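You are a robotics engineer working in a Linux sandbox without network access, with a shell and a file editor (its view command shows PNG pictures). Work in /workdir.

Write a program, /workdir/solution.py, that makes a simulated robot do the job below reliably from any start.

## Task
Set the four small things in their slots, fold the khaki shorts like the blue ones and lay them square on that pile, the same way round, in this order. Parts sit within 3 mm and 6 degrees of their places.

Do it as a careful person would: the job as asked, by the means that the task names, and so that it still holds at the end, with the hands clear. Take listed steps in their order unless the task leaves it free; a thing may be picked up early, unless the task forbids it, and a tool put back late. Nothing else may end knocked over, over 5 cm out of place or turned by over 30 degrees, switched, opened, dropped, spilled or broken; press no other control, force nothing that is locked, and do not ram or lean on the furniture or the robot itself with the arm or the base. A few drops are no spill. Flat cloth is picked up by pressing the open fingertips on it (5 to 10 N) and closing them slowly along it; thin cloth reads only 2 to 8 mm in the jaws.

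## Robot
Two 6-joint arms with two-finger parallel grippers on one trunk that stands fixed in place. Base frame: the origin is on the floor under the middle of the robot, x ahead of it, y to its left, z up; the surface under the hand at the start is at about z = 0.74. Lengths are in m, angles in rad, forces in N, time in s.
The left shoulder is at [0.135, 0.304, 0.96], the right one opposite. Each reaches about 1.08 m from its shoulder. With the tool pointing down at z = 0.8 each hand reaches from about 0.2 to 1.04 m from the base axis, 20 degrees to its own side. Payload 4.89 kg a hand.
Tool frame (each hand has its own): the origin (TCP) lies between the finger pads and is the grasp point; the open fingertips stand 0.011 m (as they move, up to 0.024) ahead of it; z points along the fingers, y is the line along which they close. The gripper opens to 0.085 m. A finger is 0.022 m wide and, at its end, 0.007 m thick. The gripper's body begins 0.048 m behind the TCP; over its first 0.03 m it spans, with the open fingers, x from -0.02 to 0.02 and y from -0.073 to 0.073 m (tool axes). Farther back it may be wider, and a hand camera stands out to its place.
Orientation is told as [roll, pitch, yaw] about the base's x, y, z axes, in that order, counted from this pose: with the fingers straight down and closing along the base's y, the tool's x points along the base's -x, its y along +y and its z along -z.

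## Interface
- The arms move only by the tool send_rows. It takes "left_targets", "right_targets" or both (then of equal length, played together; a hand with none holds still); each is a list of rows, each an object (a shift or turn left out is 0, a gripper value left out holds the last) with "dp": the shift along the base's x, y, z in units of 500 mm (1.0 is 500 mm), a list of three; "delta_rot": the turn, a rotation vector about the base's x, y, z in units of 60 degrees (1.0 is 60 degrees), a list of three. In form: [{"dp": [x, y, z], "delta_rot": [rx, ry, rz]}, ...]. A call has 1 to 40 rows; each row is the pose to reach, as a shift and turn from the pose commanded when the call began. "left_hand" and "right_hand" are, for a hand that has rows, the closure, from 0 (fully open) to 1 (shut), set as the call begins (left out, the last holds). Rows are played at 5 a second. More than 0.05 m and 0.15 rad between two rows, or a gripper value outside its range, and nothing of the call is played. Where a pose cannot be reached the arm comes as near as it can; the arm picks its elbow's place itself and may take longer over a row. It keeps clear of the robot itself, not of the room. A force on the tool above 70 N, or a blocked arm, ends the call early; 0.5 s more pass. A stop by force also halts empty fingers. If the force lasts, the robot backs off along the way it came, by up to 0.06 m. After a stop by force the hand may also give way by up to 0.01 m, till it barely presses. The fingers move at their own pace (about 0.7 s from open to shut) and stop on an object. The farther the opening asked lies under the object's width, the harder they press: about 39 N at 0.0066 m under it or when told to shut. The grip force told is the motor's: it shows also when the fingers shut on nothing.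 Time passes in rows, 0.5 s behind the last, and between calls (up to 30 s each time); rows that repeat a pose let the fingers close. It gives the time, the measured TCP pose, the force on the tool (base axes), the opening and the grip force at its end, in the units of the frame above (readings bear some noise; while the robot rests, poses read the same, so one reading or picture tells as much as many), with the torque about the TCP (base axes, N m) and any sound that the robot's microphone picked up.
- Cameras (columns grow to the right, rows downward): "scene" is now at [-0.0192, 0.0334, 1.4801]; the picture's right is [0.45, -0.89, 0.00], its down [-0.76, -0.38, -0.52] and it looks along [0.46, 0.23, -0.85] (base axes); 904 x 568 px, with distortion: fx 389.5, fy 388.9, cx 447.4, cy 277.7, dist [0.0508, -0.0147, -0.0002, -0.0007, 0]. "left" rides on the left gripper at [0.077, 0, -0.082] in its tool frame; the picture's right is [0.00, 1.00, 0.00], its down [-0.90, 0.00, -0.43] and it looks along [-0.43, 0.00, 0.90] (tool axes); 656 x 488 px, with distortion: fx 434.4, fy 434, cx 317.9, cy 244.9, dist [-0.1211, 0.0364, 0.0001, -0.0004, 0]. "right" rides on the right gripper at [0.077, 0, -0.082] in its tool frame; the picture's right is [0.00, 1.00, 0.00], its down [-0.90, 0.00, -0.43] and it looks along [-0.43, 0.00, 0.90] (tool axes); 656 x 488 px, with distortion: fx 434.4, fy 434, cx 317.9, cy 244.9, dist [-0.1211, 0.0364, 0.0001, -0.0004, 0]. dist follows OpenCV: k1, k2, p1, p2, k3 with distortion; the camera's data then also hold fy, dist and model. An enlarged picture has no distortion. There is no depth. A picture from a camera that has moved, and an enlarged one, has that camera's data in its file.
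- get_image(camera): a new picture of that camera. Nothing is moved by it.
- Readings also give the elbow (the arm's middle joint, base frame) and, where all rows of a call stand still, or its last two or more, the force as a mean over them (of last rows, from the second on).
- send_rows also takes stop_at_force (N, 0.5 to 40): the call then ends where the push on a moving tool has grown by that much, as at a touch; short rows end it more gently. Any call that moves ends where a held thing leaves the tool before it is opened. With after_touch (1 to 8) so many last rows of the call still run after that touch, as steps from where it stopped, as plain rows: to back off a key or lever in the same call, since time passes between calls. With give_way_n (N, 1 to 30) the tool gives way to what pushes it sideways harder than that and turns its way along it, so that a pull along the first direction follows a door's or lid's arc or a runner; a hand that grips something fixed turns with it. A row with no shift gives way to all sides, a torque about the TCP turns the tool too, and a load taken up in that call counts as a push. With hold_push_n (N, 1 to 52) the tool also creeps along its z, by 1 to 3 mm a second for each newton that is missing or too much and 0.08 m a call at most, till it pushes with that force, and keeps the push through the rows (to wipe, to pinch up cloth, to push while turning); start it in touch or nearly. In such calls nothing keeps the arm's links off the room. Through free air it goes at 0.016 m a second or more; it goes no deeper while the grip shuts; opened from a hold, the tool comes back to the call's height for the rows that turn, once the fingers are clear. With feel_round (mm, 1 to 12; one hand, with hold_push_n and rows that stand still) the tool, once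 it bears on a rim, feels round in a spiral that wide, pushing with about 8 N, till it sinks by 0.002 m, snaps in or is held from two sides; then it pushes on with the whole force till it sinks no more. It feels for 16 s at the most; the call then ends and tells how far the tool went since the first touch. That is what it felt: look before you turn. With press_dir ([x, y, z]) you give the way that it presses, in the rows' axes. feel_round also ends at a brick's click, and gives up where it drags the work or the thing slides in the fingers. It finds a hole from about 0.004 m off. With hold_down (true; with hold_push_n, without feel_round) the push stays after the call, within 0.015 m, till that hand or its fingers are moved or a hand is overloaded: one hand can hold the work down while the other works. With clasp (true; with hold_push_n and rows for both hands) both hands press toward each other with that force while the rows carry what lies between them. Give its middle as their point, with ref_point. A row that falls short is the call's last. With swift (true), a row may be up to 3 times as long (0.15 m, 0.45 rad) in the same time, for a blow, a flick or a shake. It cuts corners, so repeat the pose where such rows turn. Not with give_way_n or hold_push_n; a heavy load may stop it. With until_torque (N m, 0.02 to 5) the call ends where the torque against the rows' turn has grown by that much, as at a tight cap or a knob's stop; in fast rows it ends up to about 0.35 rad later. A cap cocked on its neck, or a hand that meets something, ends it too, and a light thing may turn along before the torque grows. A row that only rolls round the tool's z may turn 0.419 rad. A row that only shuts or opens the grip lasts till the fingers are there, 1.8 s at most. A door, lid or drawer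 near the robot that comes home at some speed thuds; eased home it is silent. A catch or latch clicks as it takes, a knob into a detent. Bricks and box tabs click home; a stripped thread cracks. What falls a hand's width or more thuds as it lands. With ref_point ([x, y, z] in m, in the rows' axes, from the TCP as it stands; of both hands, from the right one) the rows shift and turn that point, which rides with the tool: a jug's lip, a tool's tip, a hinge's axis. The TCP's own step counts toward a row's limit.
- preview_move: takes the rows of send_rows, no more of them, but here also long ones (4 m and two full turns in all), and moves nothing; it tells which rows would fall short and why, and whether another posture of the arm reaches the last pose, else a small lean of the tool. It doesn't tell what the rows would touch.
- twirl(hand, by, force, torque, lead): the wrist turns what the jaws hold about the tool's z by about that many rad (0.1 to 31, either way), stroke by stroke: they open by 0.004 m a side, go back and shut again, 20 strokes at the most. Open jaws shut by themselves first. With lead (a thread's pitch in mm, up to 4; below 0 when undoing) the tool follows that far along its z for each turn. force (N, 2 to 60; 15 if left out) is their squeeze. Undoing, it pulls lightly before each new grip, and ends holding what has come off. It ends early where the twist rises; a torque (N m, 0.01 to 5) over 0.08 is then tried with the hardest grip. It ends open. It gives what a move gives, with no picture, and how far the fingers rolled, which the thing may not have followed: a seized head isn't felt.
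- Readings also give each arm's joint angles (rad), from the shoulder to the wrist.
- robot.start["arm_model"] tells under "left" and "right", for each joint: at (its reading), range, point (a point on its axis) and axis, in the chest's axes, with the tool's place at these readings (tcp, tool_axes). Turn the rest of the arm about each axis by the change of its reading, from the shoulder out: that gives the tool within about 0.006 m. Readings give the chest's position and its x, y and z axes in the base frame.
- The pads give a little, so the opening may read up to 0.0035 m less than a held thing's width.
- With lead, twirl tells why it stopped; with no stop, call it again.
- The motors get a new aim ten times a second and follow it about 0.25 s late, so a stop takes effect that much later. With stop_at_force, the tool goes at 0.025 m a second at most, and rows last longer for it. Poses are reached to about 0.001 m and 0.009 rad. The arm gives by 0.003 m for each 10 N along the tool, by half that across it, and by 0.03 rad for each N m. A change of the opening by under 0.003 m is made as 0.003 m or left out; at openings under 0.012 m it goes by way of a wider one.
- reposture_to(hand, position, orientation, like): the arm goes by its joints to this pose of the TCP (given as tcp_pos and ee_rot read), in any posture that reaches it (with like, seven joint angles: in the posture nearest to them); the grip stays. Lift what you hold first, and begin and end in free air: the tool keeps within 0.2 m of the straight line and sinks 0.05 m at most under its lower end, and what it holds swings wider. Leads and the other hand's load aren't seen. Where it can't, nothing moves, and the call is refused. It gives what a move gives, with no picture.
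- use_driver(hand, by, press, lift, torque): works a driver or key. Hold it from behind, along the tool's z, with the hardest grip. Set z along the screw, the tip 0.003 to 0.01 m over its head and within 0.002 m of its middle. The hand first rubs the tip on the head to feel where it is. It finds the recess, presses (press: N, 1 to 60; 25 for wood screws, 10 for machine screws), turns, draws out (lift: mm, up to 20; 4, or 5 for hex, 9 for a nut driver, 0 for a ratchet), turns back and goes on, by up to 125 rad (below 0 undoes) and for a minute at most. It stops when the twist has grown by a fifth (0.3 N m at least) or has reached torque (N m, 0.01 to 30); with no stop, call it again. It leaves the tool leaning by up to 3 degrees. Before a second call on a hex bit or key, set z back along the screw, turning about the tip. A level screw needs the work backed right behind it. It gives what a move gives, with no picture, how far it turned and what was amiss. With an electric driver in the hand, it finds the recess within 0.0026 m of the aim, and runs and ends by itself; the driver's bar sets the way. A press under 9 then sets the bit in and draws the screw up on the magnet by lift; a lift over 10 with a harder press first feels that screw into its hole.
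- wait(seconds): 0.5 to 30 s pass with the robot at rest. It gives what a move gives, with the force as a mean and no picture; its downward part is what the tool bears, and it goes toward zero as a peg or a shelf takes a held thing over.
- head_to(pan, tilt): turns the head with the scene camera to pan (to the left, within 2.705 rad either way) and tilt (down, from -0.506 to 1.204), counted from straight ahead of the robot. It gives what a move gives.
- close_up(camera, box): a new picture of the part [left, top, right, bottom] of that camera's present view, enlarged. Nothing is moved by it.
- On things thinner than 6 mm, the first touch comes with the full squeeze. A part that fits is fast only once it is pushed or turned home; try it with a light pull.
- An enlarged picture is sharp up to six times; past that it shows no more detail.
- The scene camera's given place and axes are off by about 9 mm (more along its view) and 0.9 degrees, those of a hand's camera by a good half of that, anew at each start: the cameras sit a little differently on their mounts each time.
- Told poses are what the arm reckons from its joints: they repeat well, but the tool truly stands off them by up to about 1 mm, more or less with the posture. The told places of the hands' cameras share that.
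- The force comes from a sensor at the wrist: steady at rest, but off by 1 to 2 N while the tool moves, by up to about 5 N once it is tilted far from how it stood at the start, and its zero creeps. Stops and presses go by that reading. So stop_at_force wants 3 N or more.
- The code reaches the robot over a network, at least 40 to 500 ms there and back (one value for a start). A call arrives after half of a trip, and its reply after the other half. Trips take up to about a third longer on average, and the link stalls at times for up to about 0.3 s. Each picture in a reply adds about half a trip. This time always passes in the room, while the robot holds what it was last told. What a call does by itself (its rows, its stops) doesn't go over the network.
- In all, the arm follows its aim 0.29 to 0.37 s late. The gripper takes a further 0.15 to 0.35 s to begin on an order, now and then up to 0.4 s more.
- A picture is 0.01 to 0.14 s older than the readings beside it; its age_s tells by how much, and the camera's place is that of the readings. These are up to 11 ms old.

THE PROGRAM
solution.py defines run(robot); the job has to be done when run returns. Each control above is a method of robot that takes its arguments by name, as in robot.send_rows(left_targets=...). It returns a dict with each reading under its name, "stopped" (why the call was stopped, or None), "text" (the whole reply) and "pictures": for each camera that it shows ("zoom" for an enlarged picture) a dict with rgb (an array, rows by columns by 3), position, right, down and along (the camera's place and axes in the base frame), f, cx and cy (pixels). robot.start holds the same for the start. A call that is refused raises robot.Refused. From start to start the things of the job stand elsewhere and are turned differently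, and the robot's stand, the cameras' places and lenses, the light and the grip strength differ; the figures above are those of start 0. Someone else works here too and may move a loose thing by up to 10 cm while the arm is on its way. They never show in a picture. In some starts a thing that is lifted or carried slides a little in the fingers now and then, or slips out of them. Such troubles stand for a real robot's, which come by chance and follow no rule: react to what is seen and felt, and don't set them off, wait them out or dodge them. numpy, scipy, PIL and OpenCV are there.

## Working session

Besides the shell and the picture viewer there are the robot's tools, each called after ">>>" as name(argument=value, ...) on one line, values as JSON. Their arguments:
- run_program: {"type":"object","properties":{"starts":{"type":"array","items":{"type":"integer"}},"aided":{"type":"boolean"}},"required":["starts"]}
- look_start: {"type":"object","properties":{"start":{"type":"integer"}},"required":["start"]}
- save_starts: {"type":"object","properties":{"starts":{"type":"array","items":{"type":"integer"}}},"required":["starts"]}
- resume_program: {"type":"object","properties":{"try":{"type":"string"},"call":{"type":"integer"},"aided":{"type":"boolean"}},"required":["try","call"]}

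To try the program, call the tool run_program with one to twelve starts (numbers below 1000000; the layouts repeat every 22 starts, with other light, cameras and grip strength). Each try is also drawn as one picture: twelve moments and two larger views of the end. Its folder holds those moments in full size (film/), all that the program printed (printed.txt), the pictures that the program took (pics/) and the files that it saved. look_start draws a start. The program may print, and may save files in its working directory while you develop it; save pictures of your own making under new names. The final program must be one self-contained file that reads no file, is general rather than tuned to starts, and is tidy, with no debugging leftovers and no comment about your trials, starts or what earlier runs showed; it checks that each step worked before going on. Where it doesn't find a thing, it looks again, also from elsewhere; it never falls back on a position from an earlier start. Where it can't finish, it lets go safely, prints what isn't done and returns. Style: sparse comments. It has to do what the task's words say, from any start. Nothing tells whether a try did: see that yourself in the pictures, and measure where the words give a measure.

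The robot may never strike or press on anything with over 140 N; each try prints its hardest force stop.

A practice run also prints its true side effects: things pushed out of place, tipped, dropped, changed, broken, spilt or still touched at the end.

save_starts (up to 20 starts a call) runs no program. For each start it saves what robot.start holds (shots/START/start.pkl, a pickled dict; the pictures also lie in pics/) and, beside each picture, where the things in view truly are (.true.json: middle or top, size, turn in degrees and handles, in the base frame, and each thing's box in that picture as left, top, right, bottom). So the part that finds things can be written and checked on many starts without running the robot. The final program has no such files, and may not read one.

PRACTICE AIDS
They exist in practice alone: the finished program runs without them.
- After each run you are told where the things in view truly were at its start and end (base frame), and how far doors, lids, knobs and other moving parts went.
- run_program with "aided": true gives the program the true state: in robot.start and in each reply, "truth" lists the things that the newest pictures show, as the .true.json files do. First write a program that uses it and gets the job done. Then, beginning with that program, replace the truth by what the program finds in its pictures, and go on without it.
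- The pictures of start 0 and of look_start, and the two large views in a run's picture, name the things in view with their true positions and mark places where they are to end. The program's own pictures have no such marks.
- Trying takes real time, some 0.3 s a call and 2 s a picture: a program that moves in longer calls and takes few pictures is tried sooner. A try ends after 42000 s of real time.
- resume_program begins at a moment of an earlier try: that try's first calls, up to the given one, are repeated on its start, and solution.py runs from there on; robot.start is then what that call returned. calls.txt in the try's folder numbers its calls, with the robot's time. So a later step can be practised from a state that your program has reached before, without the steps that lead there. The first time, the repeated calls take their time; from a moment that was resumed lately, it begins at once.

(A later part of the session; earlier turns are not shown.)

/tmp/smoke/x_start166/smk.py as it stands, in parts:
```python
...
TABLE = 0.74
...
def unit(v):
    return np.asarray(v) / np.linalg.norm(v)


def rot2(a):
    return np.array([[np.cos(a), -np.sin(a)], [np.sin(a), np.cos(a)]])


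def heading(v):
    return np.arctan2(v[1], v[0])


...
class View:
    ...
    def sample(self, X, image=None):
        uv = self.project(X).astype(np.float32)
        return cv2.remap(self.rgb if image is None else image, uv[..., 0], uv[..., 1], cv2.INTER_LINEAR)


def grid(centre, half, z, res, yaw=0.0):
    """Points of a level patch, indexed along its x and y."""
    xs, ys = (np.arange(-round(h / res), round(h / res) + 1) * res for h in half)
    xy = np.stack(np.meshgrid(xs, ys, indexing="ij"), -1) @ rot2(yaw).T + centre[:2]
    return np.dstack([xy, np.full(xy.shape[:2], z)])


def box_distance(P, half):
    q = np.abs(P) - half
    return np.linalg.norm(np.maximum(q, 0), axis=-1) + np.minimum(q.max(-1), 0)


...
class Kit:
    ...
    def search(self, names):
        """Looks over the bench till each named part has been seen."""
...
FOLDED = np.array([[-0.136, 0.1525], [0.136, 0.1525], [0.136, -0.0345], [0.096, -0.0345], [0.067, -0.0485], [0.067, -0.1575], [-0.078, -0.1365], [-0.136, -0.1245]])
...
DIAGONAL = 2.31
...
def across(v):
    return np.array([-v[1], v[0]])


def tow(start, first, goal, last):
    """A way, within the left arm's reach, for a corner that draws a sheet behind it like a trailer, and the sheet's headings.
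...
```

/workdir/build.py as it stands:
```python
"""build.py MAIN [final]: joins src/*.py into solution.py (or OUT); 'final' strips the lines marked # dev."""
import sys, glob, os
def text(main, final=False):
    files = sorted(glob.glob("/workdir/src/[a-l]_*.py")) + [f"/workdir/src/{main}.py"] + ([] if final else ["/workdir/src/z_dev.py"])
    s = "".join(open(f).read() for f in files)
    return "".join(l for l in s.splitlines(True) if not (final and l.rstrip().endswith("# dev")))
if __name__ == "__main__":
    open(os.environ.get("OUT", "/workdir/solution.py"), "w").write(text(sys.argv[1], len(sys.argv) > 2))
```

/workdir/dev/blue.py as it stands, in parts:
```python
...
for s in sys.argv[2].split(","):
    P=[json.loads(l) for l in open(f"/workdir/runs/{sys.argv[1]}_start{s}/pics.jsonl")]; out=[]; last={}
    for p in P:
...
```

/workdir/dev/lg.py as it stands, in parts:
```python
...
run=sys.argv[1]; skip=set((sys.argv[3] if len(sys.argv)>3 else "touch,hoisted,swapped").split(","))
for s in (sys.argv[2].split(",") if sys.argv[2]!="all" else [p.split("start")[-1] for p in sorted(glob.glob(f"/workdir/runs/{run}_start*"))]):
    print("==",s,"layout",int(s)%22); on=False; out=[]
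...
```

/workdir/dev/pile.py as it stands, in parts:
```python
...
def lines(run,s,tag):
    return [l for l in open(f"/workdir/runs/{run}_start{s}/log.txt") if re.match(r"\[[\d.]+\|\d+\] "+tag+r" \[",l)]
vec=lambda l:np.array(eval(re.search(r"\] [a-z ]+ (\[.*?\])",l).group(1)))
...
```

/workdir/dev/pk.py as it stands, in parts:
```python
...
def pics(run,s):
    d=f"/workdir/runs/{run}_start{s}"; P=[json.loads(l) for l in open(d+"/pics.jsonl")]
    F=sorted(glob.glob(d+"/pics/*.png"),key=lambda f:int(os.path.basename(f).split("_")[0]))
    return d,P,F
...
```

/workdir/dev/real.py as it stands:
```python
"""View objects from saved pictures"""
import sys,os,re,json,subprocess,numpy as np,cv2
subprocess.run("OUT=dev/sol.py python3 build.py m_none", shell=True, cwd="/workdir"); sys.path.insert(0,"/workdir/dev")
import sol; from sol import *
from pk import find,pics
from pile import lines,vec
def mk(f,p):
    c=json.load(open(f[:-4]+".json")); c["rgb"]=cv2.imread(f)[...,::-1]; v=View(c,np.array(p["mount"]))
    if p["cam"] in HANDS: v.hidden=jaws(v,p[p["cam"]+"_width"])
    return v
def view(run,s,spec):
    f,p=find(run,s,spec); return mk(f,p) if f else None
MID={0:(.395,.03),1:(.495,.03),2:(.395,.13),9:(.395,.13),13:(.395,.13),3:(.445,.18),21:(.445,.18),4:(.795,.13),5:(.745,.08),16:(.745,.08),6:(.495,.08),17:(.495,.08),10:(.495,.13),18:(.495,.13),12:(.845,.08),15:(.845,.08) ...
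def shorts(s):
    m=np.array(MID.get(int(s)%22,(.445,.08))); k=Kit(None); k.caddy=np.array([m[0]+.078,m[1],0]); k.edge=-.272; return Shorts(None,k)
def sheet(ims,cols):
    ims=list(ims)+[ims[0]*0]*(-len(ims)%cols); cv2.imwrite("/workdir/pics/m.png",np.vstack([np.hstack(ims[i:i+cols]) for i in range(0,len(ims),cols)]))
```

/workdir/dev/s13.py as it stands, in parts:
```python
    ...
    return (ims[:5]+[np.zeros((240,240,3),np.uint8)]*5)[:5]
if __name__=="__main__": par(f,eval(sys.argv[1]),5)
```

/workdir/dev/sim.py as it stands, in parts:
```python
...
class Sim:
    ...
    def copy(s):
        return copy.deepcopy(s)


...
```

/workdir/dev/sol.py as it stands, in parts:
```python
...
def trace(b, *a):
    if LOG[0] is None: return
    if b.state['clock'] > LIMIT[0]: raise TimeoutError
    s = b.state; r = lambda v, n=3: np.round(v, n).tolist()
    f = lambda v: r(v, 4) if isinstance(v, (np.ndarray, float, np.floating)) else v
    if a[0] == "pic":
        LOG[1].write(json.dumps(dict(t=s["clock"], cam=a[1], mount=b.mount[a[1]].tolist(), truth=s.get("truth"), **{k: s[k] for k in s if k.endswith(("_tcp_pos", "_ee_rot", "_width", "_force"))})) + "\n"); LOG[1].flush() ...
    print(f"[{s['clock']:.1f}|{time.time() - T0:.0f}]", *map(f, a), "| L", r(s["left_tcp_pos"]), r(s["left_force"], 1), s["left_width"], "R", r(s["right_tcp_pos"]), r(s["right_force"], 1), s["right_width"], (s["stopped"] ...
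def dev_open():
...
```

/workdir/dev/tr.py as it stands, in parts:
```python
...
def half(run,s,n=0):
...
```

View /workdir/pics/m.png

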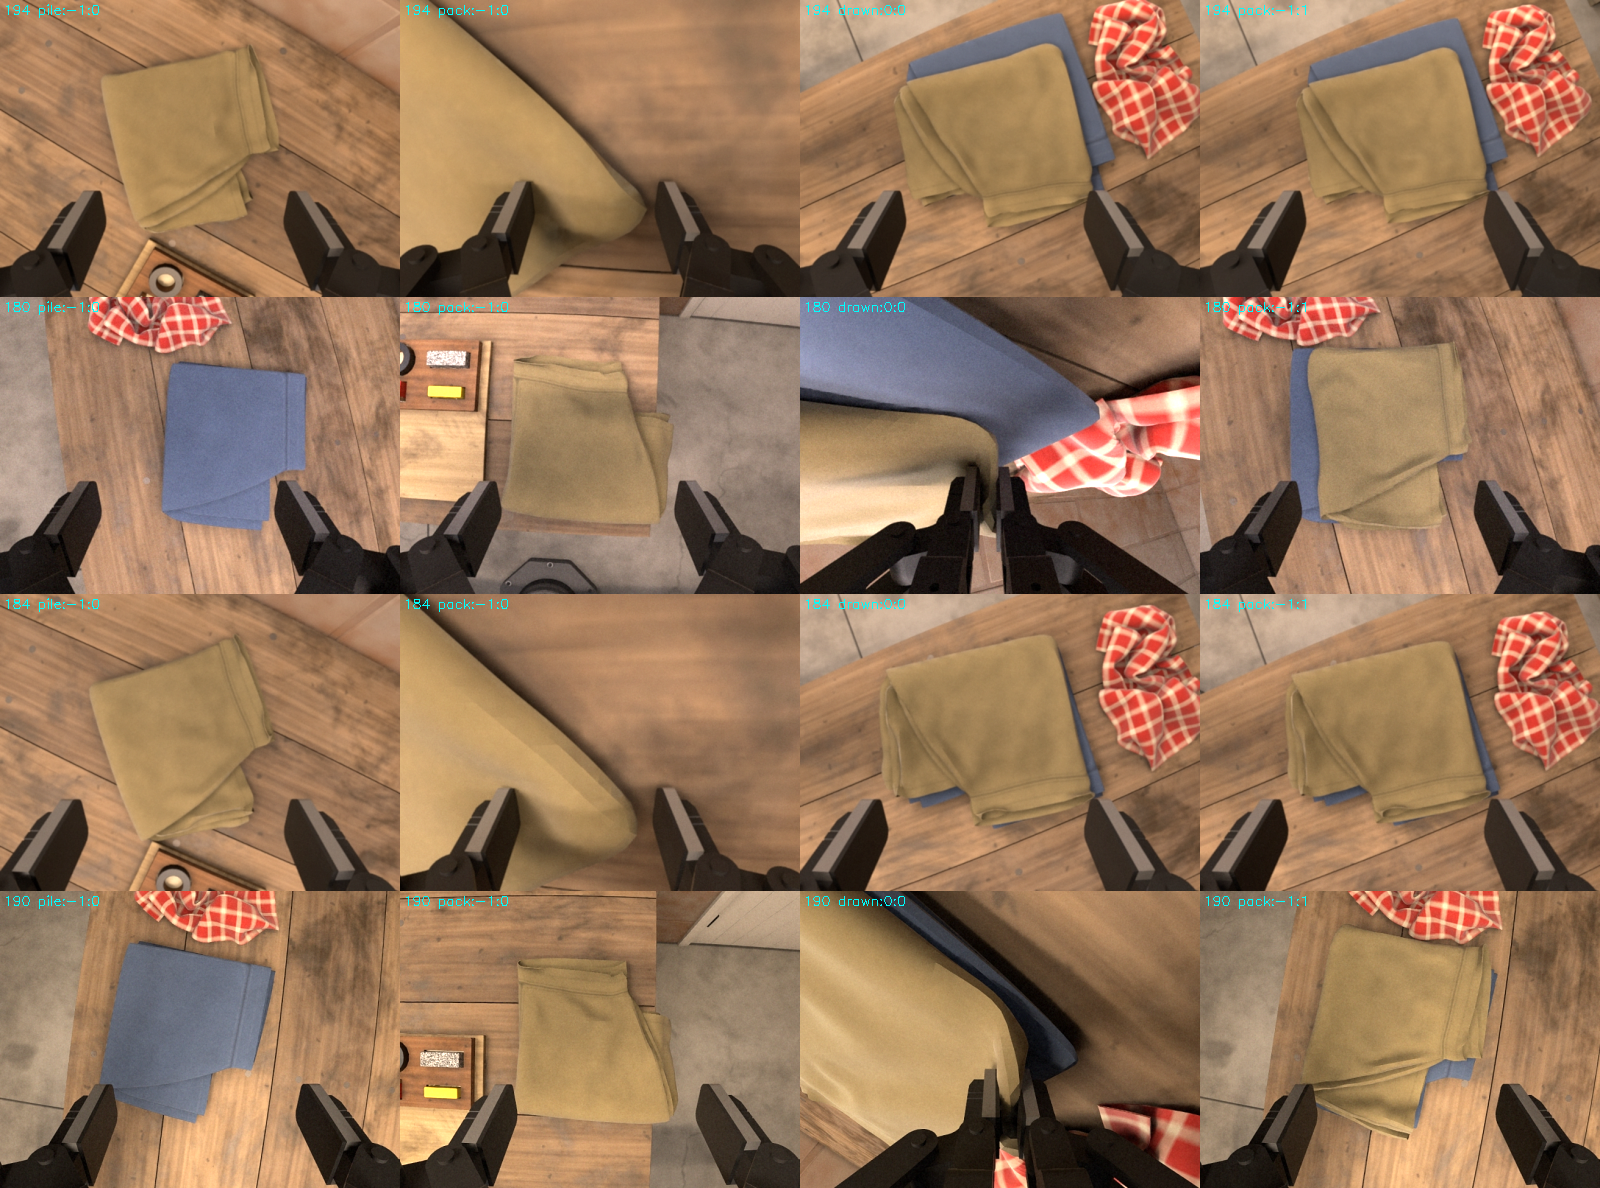

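```bash
cd /workdir/dev; cat > tows.py <<'EOF'
"""tows.py RUNS: tow geometry in the pile's frame against the drag of the blue ones"""
from real import *
import glob
def rows(runs):
  for run in runs:
    for d in sorted(glob.glob(f"/workdir/runs/{run}_start*")):
        s=d.split("start")[-1]; L=open(d+"/log.txt").read().splitlines(); P=[json.loads(l) for l in open(d+"/pics.jsonl")]
        T=lambda l:float(l[1:].split("|")[0]); vecs=lambda l:[np.array(json.loads(x)) for x in re.findall(r"\[[^\[\]|]*\]",l)]
        for i,l in enumerate(L):
            if "] drawn" not in l: continue
            prev=lambda tag:next(m for m in L[i::-1] if tag in m)
            pile=vecs(prev("] pile ["))[0]; pile[2]=heading(rot2(pile[2])[:,0]); pk=prev("] pack ["); yaw=vecs(pk)[0][2]
            ld=[m for m in L[:i] if "] landed" in m and T(m)>T(pk)]; st=ld[0] if ld else prev("] pinch left")
            if ld: yaw=float(st.split("landed")[1].split()[0])
            start=vecs(st.split("| L")[1])[0][:2]; goal=vecs(l)[0]
            blues=lambda p:sorted([t for t in (p["truth"] or []) if "folded" in t["name"]],key=lambda t:-t["middle" if "middle" in t else "centre"][2])
            b0=[blues(p) for p in P if p["t"]<T(st) and len(blues(p))==2][-1]; b1=[blues(p) for p in P if p["t"]>=T(l)-.1 and len(blues(p))==2]
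            c=lambda t:np.array(t["middle" if "middle" in t else "centre"][:2])
            nxt=[m for m in L[i:] if "] pack [" in m]; end=vecs(nxt[0])[0] if nxt else None
            yield dict(run=run,s=s,pile=pile,yaw=yaw,start=start,goal=goal,over=(c(b0[0])-c(b0[1]))@rot2(pile[2]),b0=b0,drag=c(b1[min(1,len(b1)-1)][0])-c(b0[0]) if b1 else np.zeros(2),end=end,ferry=bool(ld),force=vecs(l.split("| L")[1])[1],t=T(l)-T(st))
if __name__=="__main__":
  im=np.full((800,800,3),255,np.uint8); px=lambda xy:np.int32(np.c_[200-xy[:,1]*900,200+0*xy[:,0]+(0.55-xy[:,0])*900-100])
  cv2.polylines(im,[px(FOLDED)],True,(0,0,0),2)
  for r in rows(sys.argv[1].split(",")):
    pile=r["pile"]; last=pile[2]+DIAGONAL; pl,hd=tow(r["start"],r["yaw"]+DIAGONAL,r["goal"],last+(.02 if r["run"]>"020" else 0)); loc=(pl-pile[:2])@rot2(pile[2])
    k=np.argmax(box_distance(loc,np.array([.139,.158]))<0); dr=np.linalg.norm(r["drag"])
    e=r["end"]; de=None if e is None else np.r_[1000*(e[:2]-pile[:2])@rot2(pile[2]),100*heading(rot2(e[2]-pile[2])[:,0])].round()
    print(r["run"],r["s"],"F" if r["ferry"] else " ","drag %2.0f"%(1000*dr),"over",(1000*r["over"]).round(),"turn",[t.get("turn",t.get("yaw")) for t in r["b0"]],"entry",(1000*loc[k]).round(),"k",k,"hd %.2f"%(hd[k]-last),"course %.2f"%(heading(pl[k+1]-pl[k])-last),"yaw0 %.2f"%(r["yaw"]-pile[2]),"end",de,"F",r["force"],"t %.1f"%r["t"])
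    cv2.polylines(im,[px(loc)],False,(0,0,255) if dr>.02 else (0,160,255) if dr>.005 else (0,150,0),1); cv2.putText(im,r["s"],tuple(int(v) for v in px(loc)[0]),0,.4,(0,0,0))
  cv2.imwrite("/workdir/pics/m.png",im)
EOF
python3 -c "
import json
for l in open('/workdir/runs/021_start194/pics.jsonl'):
    p=json.loads(l); b=[t for t in p['truth'] or [] if 'folded' in t['name']]
    if len(b)==2: print(b); break
"; python3 tows.py 020,021
```

```text
[{'name': 'folded work shorts', 'centre': [0.546, 0.997, 0.764], 'size': [0.317, 0.278, 0.016], 'yaw': -95.0, 'tilt': 0, 'foot_top_z': [0.756, 0.772]}, {'name': 'folded work shorts', 'centre': [0.538, 1.004, 0.748], 'size': [0.317, 0.278, 0.016], 'yaw': -98.0, 'tilt': 0, 'foot_top_z': [0.737, 0.758]}]
020 176   drag  0 over [ 7. -0.] turn [-86.0, -89.0] entry [115. -62.] k 15 hd -0.26 course 0.22 yaw0 -0.80 end [-12.   5.  -4.] F [ 0.9  0.1 -0.3] t 11.0
020 177   drag  7 over [ 7. -2.] turn [-84.0, -87.0] entry [137. -84.] k 14 hd -0.42 course 0.05 yaw0 -0.91 end [-1.  9.  3.] F [ 1.  -0.9 -0.2] t 16.6
020 178   drag 52 over [8. 0.] turn [-91.0, -94.0] entry [ 121. -104.] k 14 hd -0.01 course 0.21 yaw0 -0.91 end [ 6. -4.  4.] F [-1.4  0.5  2.2] t 16.6
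020 179   drag  0 over [8. 2.] turn [-88.0, -91.0] entry [129. -79.] k 15 hd -0.44 course 0.03 yaw0 -0.84 end [-7. -8. -7.] F [ 1.9 -3.4  4.6] t 14.7
020 180 F drag  0 over [ 4. -9.] turn [-103.0, -106.0] entry [  69. -139.] k 11 hd -1.00 course -0.87 yaw0 -0.62 end [-18. -34. -25.] F [ 1.  -3.6  2.9] t 20.8
020 181 F drag  0 over [8. 0.] turn [-91.0, -94.0] entry [  93. -135.] k 11 hd -0.88 course -0.61 yaw0 -0.81 end [-19.  -0. -11.] F [ 0.7 -1.3  1.7] t 18.0
020 186   drag  0 over [7. 1.] turn [-87.0, -90.0] entry [ 133. -102.] k 15 hd -0.09 course 0.31 yaw0 -0.88 end [-5.  3. -2.] F [ 0.7 -2.6 -0.1] t 12.5
020 188 F drag  0 over [ 6. -6.] turn [-98.0, -101.0] entry [  84. -142.] k 11 hd -1.07 course -0.68 yaw0 -0.69 end [ 3. 12.  4.] F [2.8 0.3 0.1] t 19.9
020 191 F drag  0 over [  1. -12.] turn [-107.0, -110.0] entry [ 105. -138.] k 10 hd -0.84 course -0.74 yaw0 -0.53 end [-11.  -4.  -3.] F [ 1.5 -1.8  5.2] t 18.3
020 192 F drag  0 over [ 7. -6.] turn [-96.0, -99.0] entry [ 113. -133.] k 10 hd -0.78 course -0.54 yaw0 -0.72 end None F [ 1.2 -1.2 -1.4] t 18.4
020 195   drag  0 over [ 5. -7.] turn [-100.0, -102.0] entry [ 126. -118.] k 13 hd 0.02 course 0.23 yaw0 -0.66 end [-12.  -1.  -5.] F [ 2.6 -1.1  1.7] t 11.6
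021 180 F drag 35 over [ 4. -9.] turn [-103.0, -106.0] entry [124. -72.] k 15 hd -0.46 course -0.05 yaw0 -0.62 end [ 7. 10.  8.] F [ 2.  -6.3  8.6] t 17.3
021 181 F drag  0 over [8. 0.] turn [-91.0, -94.0] entry [  81. -136.] k 11 hd -0.85 course -0.69 yaw0 -0.81 end [-12.  -9.  -7.] F [ 0.5 -0.7  0.6] t 13.3
021 183   drag  0 over [7. 1.] turn [-86.0, -89.0] entry [126. -68.] k 15 hd -0.38 course 0.08 yaw0 -0.90 end [-4. -7. -7.] F [ 1.8 -2.2  0.8] t 6.7
021 184   drag  0 over [ 9. -1.] turn [-93.0, -95.0] entry [123. -95.] k 15 hd -0.00 course 0.29 yaw0 -0.74 end [-14. -14. -10.] F [ 2.9 -1.   0.8] t 6.8
021 185   drag  1 over [9. 2.] turn [-90.0, -92.0] entry [ 138. -109.] k 15 hd -0.00 course 0.26 yaw0 -0.81 end [-7. -2. -4.] F [ 1.2 -2.9  1.1] t 7.0
021 189   drag 14 over [9. 0.] turn [-91.0, -93.0] entry [139. -96.] k 15 hd -0.10 course 0.35 yaw0 -0.84 end [-11. -13. -10.] F [ 2.3 -0.9 -1.4] t 6.7
021 190 F drag  0 over [ 9. -2.] turn [-93.0, -96.0] entry [ 128. -100.] k 12 hd -0.70 course -0.21 yaw0 -0.77 end [-4. 13.  2.] F [ 1.3 -2.5  1.8] t 13.0
021 193   drag  0 over [8. 2.] turn [-88.0, -91.0] entry [115. -57.] k 15 hd -0.19 course 0.29 yaw0 -0.84 end [ 4. -1.  3.] F [ 3.1 -2.4 -0.5] t 6.4
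021 194   drag 61 over [ 9. -6.] turn [-95.0, -98.0] entry [118. -89.] k 15 hd -0.00 course 0.29 yaw0 -0.71 end [-5. -7. -5.] F [ 3.1 -1.5  0. ] t 6.9
```

View /workdir/pics/m.png

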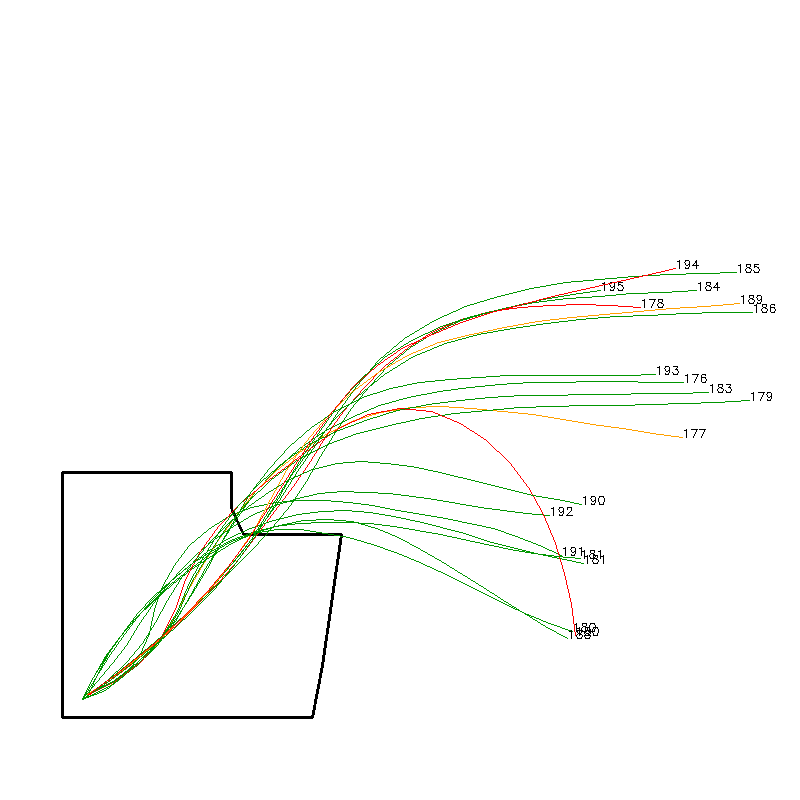

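```bash
cd /workdir/dev; cat > band.py <<'EOF'
"""band.py RUN TAG starts(s:n): rectified views about the waistband (TAG waistband|doubled)"""
from real import *
run,tag=sys.argv[1:3]; ims=[]
for sn in sys.argv[3].split(","):
    s,n=sn.split(":"); n=int(n); L=open(f"/workdir/runs/{run}_start{s}/log.txt").read().splitlines()
    i=[k for k,l in enumerate(L) if f"] {tag} [" in l][n]; a,b=[np.array(json.loads(x)) for x in re.findall(r"\[[^\[\]|]*\]",L[i])[:2]]
    _,P,F=pics(run,s); F=F[len(F)-len(P):]; t=float(L[i][1:].split("|")[0]); k=max(j for j,p in enumerate(P) if p["t"]<=t+.051 and p["cam"]=="left" and p["left_width"]>.08); v=mk(F[k],P[k])
    u=unit(b-a); w=across(u); half=(.11,.14) if tag=="doubled" else (.28,.34); res=half[1]/200
    im=v.sample(grid((a+b)/2+(half[0]-.04)*w,half,TABLE+.008,res,heading(w)))[::-1,::-1,::-1]; im=np.uint8(np.clip(im*(170/np.percentile(im,85)),0,255)).copy()
    pr=[l for l in L[i:] if "] pinch right" in l]; wd=re.search(r"R \[.*?\] \[.*?\] (\S+)",pr[0]).group(1) if pr else ""
    cv2.putText(im,f"{sn} {wd} len {np.linalg.norm(b-a):.3f}",(4,14),0,.5,(255,255,0)); ims.append(im)
sheet(ims,4)
EOF
python3 band.py 021 doubled 185:0,194:0,190:0,193:0,182:0,183:0,189:0,184:0,182:1,183:1,188:0,197:0,189:1,190:1,194:1,181:0
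```

```text
(no output)
```

View /workdir/pics/m.png

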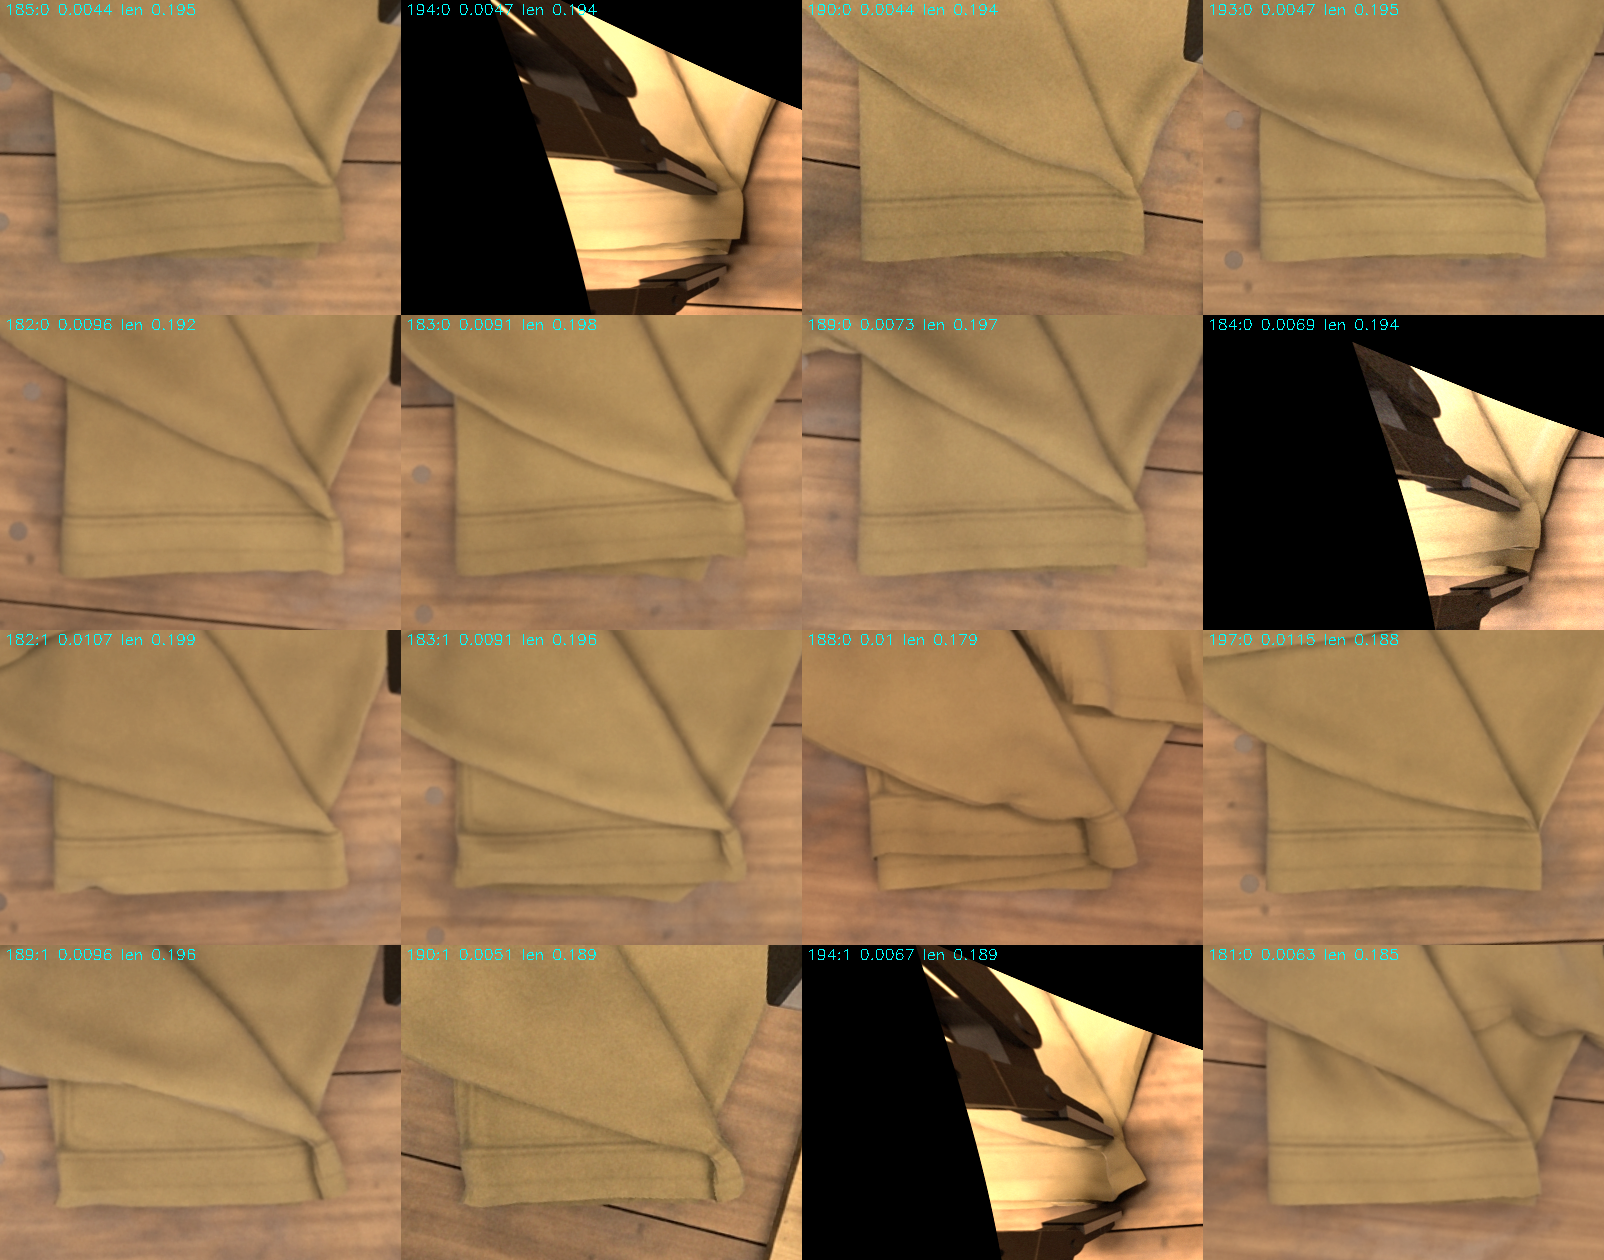

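```bash
cd /workdir/dev; cat > halves.py <<'EOF'
"""halves.py RUNS: true waistband corners against the right pinch"""
from real import *
import glob
for run in sys.argv[1].split(","):
  for d in sorted(glob.glob(f"/workdir/runs/{run}_start*")):
    s=d.split("start")[-1]; L=open(d+"/log.txt").read().splitlines(); P=[json.loads(l) for l in open(d+"/pics.jsonl")]
    T=lambda l:float(l[1:].split("|")[0]); vecs=lambda l:[np.array(json.loads(x)) for x in re.findall(r"\[[^\[\]|]*\]",l)]
    def kh(t,after=False):
        Q=[(p["t"],x) for p in P for x in p["truth"] or [] if "khaki" in x["name"]]
        return np.array(([x for tt,x in Q if tt>=t-.06][0] if after else [x for tt,x in Q if tt<=t+.06][-1])["own_corners"])[2:,:2]
    for i,l in enumerate(L):
        if "] doubled [" not in l: continue
        a,b,mid,right=vecs(l)[:4]; u=unit(b-a); w=across(u); wb=next(m for m in L[i::-1] if "] waistband" in m); l0,r0=vecs(wb)[:2]
        W0=kh(T(wb)); k=np.linalg.norm(W0-l0,axis=1).argmin(); u0=unit(r0-l0); B=np.c_[u0,across(u0)]
        hv=next(m for m in L[i::-1] if "] halved" in m); W1=kh(T(hv),True); W=kh(T(l))
        pr=[m for m in L[i:] if "] pinch right" in m]; wd=1000*float(re.search(r"R \[.*?\] \[.*?\] (\S+)",pr[0]).group(1)) if pr else 0
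        pk=[m for m in L[i:] if "] pack [" in m]; 
        xy=b-.028*u+(.018 if run=="020" or s in("182","194") else .021)*w; f=lambda x:str((1000*x).round().astype(int).tolist())
        print(run,s,"seen-true L",f((l0-W0[k])@B),"R",f((r0-W0[1-k])@B),"len %.3f"%np.linalg.norm(r0-l0),"| held top-bot",f((W1[k]-W1[1-k])@B),"after",f((W[k]-W[1-k])@B),"bot moved",f((W[1-k]-W0[1-k])@B),"| pinch-bot",f((xy-W[1-k])@B),"pinch-top",f((xy-W[k])@B),"len %.3f"%np.linalg.norm(b-a),"w %.1f"%wd, (pk[0].split("| L")[0].split("] ")[-1][:22] if pk else ""))
EOF
python3 halves.py 020,021
```

```text
020 176 seen-true L [1, -1] R [8, -1] len 0.380 | held top-bot [-10, 11] after [20, 20] bot moved [-3, -17] | pinch-bot [1, 20] pinch-top [-19, 0] len 0.201 w 5.2 0.0107 -0.0167 0.0726 
020 177 seen-true L [-2, 1] R [8, -2] len 0.379 | held top-bot [-16, 4] after [-1, 8] bot moved [12, -13] | pinch-bot [-17, 15] pinch-top [-16, 7] len 0.191 w 6.4 0.0149 -0.0163 0.0713 
020 178 seen-true L [-3, 3] R [7, -1] len 0.378 | held top-bot [-17, -1] after [-7, 0] bot moved [11, -8] | pinch-bot [-21, 14] pinch-top [-14, 14] len 0.191 w 9.9 0.0263 -0.0213 0.0776 
020 179 seen-true L [-5, 1] R [7, -5] len 0.379 | held top-bot [-14, -1] after [5, 7] bot moved [13, -10] | pinch-bot [-12, 16] pinch-top [-17, 9] len 0.195 w 5.1 0.0062 -0.0202 0.0705 
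020 180 seen-true L [-8, -2] R [-1, 0] len 0.380 | held top-bot [-26, -1] after [-2, 0] bot moved [8, -5] | pinch-bot [-22, 10] pinch-top [-20, 9] len 0.188 w 10.1 0.0245 -0.0285 0.0646 
020 181 seen-true L [-2, 2] R [10, 1] len 0.371 | held top-bot [-15, -6] after [-2, -5] bot moved [23, -1] | pinch-bot [-18, 7] pinch-top [-16, 12] len 0.189 w 10.5 0.0244 -0.034 0.0714 F
020 186 seen-true L [-3, 2] R [7, -2] len 0.381 | held top-bot [-11, -2] after [10, 0] bot moved [4, -5] | pinch-bot [-12, 14] pinch-top [-22, 14] len 0.194 w 4.1 0.0158 -0.0118 0.073 T
020 188 seen-true L [-6, -1] R [2, 0] len 0.383 | held top-bot [-27, -2] after [-15, -3] bot moved [5, -7] | pinch-bot [-28, 11] pinch-top [-13, 14] len 0.193 w 3.7 0.0107 -0.0339 0.0685 
020 190 seen-true L [-2, 0] R [8, 0] len 0.380 | held top-bot [-16, 2] after [4, 3] bot moved [12, -7] | pinch-bot [-15, 15] pinch-top [-19, 11] len 0.192 w 4.4 0.0039 -0.0184 0.0681 
020 191 seen-true L [-2, -5] R [3, 1] len 0.382 | held top-bot [-24, 4] after [-14, 2] bot moved [17, -4] | pinch-bot [-31, 14] pinch-top [-17, 12] len 0.192 w 3.4 0.0096 -0.0243 0.0676 
020 192 seen-true L [-8, -1] R [0, 2] len 0.387 | held top-bot [-25, 1] after [-14, 5] bot moved [11, -6] | pinch-bot [-31, 16] pinch-top [-18, 11] len 0.190 w 4.4 0.007 -0.0216 0.0679 F
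020 195 seen-true L [-5, -3] R [4, 0] len 0.381 | held top-bot [-18, -3] after [-4, -4] bot moved [12, -2] | pinch-bot [-20, 8] pinch-top [-16, 12] len 0.195 w 4.0 0.0247 -0.0204 0.0739 
021 180 seen-true L [-1, 2] R [6, 0] len 0.375 | held top-bot [-20, 0] after [-12, 4] bot moved [11, -4] | pinch-bot [-28, 18] pinch-top [-16, 15] len 0.187 w 4.7 0.0084 -0.0132 0.0004 
021 181 seen-true L [-3, 1] R [5, 3] len 0.369 | held top-bot [-21, 3] after [-11, 7] bot moved [12, -4] | pinch-bot [-27, 23] pinch-top [-16, 16] len 0.185 w 6.3 0.0066 -0.0146 0.0 Tru
021 182 seen-true L [-3, 1] R [4, -6] len 0.376 | held top-bot [-16, -6] after [9, -2] bot moved [5, -5] | pinch-bot [-12, 11] pinch-top [-21, 13] len 0.192 w 9.6 0.0253 -0.0704 0.0784 
021 182 seen-true L [1, -1] R [-1, -4] len 0.378 | held top-bot [-12, -4] after [10, 0] bot moved [-8, -6] | pinch-bot [-10, 14] pinch-top [-20, 14] len 0.199 w 10.7 0.0499 -0.0208 0.201 T
021 183 seen-true L [1, -1] R [11, 0] len 0.380 | held top-bot [-6, 13] after [19, 17] bot moved [-8, -16] | pinch-bot [2, 23] pinch-top [-17, 6] len 0.198 w 9.1 0.0124 -0.0211 0.0 Tru
021 183 seen-true L [1, -4] R [16, -4] len 0.376 | held top-bot [8, 0] after [39, 7] bot moved [-6, -6] | pinch-bot [10, 17] pinch-top [-29, 9] len 0.196 w 9.1 0.0305 -0.038 0.0 True
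021 184 seen-true L [-2, -2] R [11, -1] len 0.379 | held top-bot [-15, 10] after [4, 16] bot moved [9, -13] | pinch-bot [-13, 22] pinch-top [-17, 6] len 0.194 w 6.9 0.0038 -0.0155 0.0 Tru
021 185 seen-true L [-4, 2] R [7, 2] len 0.379 | held top-bot [-13, 6] after [11, 15] bot moved [5, -10] | pinch-bot [-10, 22] pinch-top [-21, 7] len 0.195 w 4.4 0.0055 -0.0212 0.0033 
021 188 seen-true L [-23, -25] R [21, -14] len 0.340 | held top-bot [-40, 25] after [-12, 16] bot moved [33, -20] | pinch-bot [-14, 20] pinch-top [-2, 4] len 0.179 w 10.0 0.0184 -0.0387 0.0 Tru
021 189 seen-true L [0, 0] R [11, -1] len 0.382 | held top-bot [-12, 4] after [11, 7] bot moved [-2, -8] | pinch-bot [-7, 20] pinch-top [-17, 13] len 0.197 w 7.3 0.0068 -0.0168 0.0045 
021 189 seen-true L [1, 0] R [7, -4] len 0.375 | held top-bot [-10, -4] after [24, 4] bot moved [1, -4] | pinch-bot [4, 16] pinch-top [-20, 12] len 0.196 w 9.6 
021 190 seen-true L [-2, -1] R [9, -1] len 0.380 | held top-bot [-14, 3] after [2, 6] bot moved [4, -8] | pinch-bot [-15, 20] pinch-top [-17, 14] len 0.194 w 4.4 0.0066 -0.0135 0.0104 
021 190 seen-true L [-1, -6] R [7, -4] len 0.360 | held top-bot [-16, 0] after [20, 3] bot moved [3, -2] | pinch-bot [0, 16] pinch-top [-20, 13] len 0.189 w 5.1 
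021 193 seen-true L [-2, 2] R [6, -3] len 0.381 | held top-bot [-11, 1] after [5, 4] bot moved [-2, -8] | pinch-bot [-13, 20] pinch-top [-18, 16] len 0.195 w 4.7 0.0146 -0.0169 0.001 T
021 194 seen-true L [-1, 0] R [5, -6] len 0.379 | held top-bot [-12, -1] after [4, 6] bot moved [6, -14] | pinch-bot [-15, 15] pinch-top [-19, 9] len 0.194 w 4.7 0.0055 -0.0189 0.0023 
021 194 seen-true L [2, -3] R [3, 1] len 0.371 | held top-bot [-10, 3] after [23, 6] bot moved [-3, -6] | pinch-bot [0, 19] pinch-top [-22, 13] len 0.189 w 6.7 
021 197 seen-true L [-1, 1] R [6, -2] len 0.376 | held top-bot [-9, -3] after [3, 1] bot moved [6, -2] | pinch-bot [-24, 18] pinch-top [-27, 17] len 0.188 w 11.5 0.0272 -0.0279 0.1848 
```

```bash
cd /workdir/dev; sed -i 's/p\["left_width"\]>.08/p["left_width"]>.08 and p["left_tcp_pos"][2]>.9 and p["cam"]=="left" and p["right_tcp_pos"][2]>.9/; s/else (.28,.34); res=half\[1\]\/200/else (.2,.26); res=half[1]\/200/' band.py; python3 band.py 021 waistband 183:0,183:1,183:2,182:2,189:0,189:1,189:2,197:1,190:0,190:1,190:2,188:0,194:0,194:1,194:2,188:1
```

```text
/workdir/dev/band.py:9: RuntimeWarning: divide by zero encountered in scalar divide
  im=v.sample(grid((a+b)/2+(half[0]-.04)*w,half,TABLE+.008,res,heading(w)))[::-1,::-1,::-1]; im=np.uint8(np.clip(im*(170/np.percentile(im,85)),0,255)).copy()
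/workdir/dev/band.py:9: RuntimeWarning: invalid value encountered in multiply
  im=v.sample(grid((a+b)/2+(half[0]-.04)*w,half,TABLE+.008,res,heading(w)))[::-1,::-1,::-1]; im=np.uint8(np.clip(im*(170/np.percentile(im,85)),0,255)).copy()
/workdir/dev/band.py:9: RuntimeWarning: invalid value encountered in cast
  im=v.sample(grid((a+b)/2+(half[0]-.04)*w,half,TABLE+.008,res,heading(w)))[::-1,::-1,::-1]; im=np.uint8(np.clip(im*(170/np.percentile(im,85)),0,255)).copy()
```

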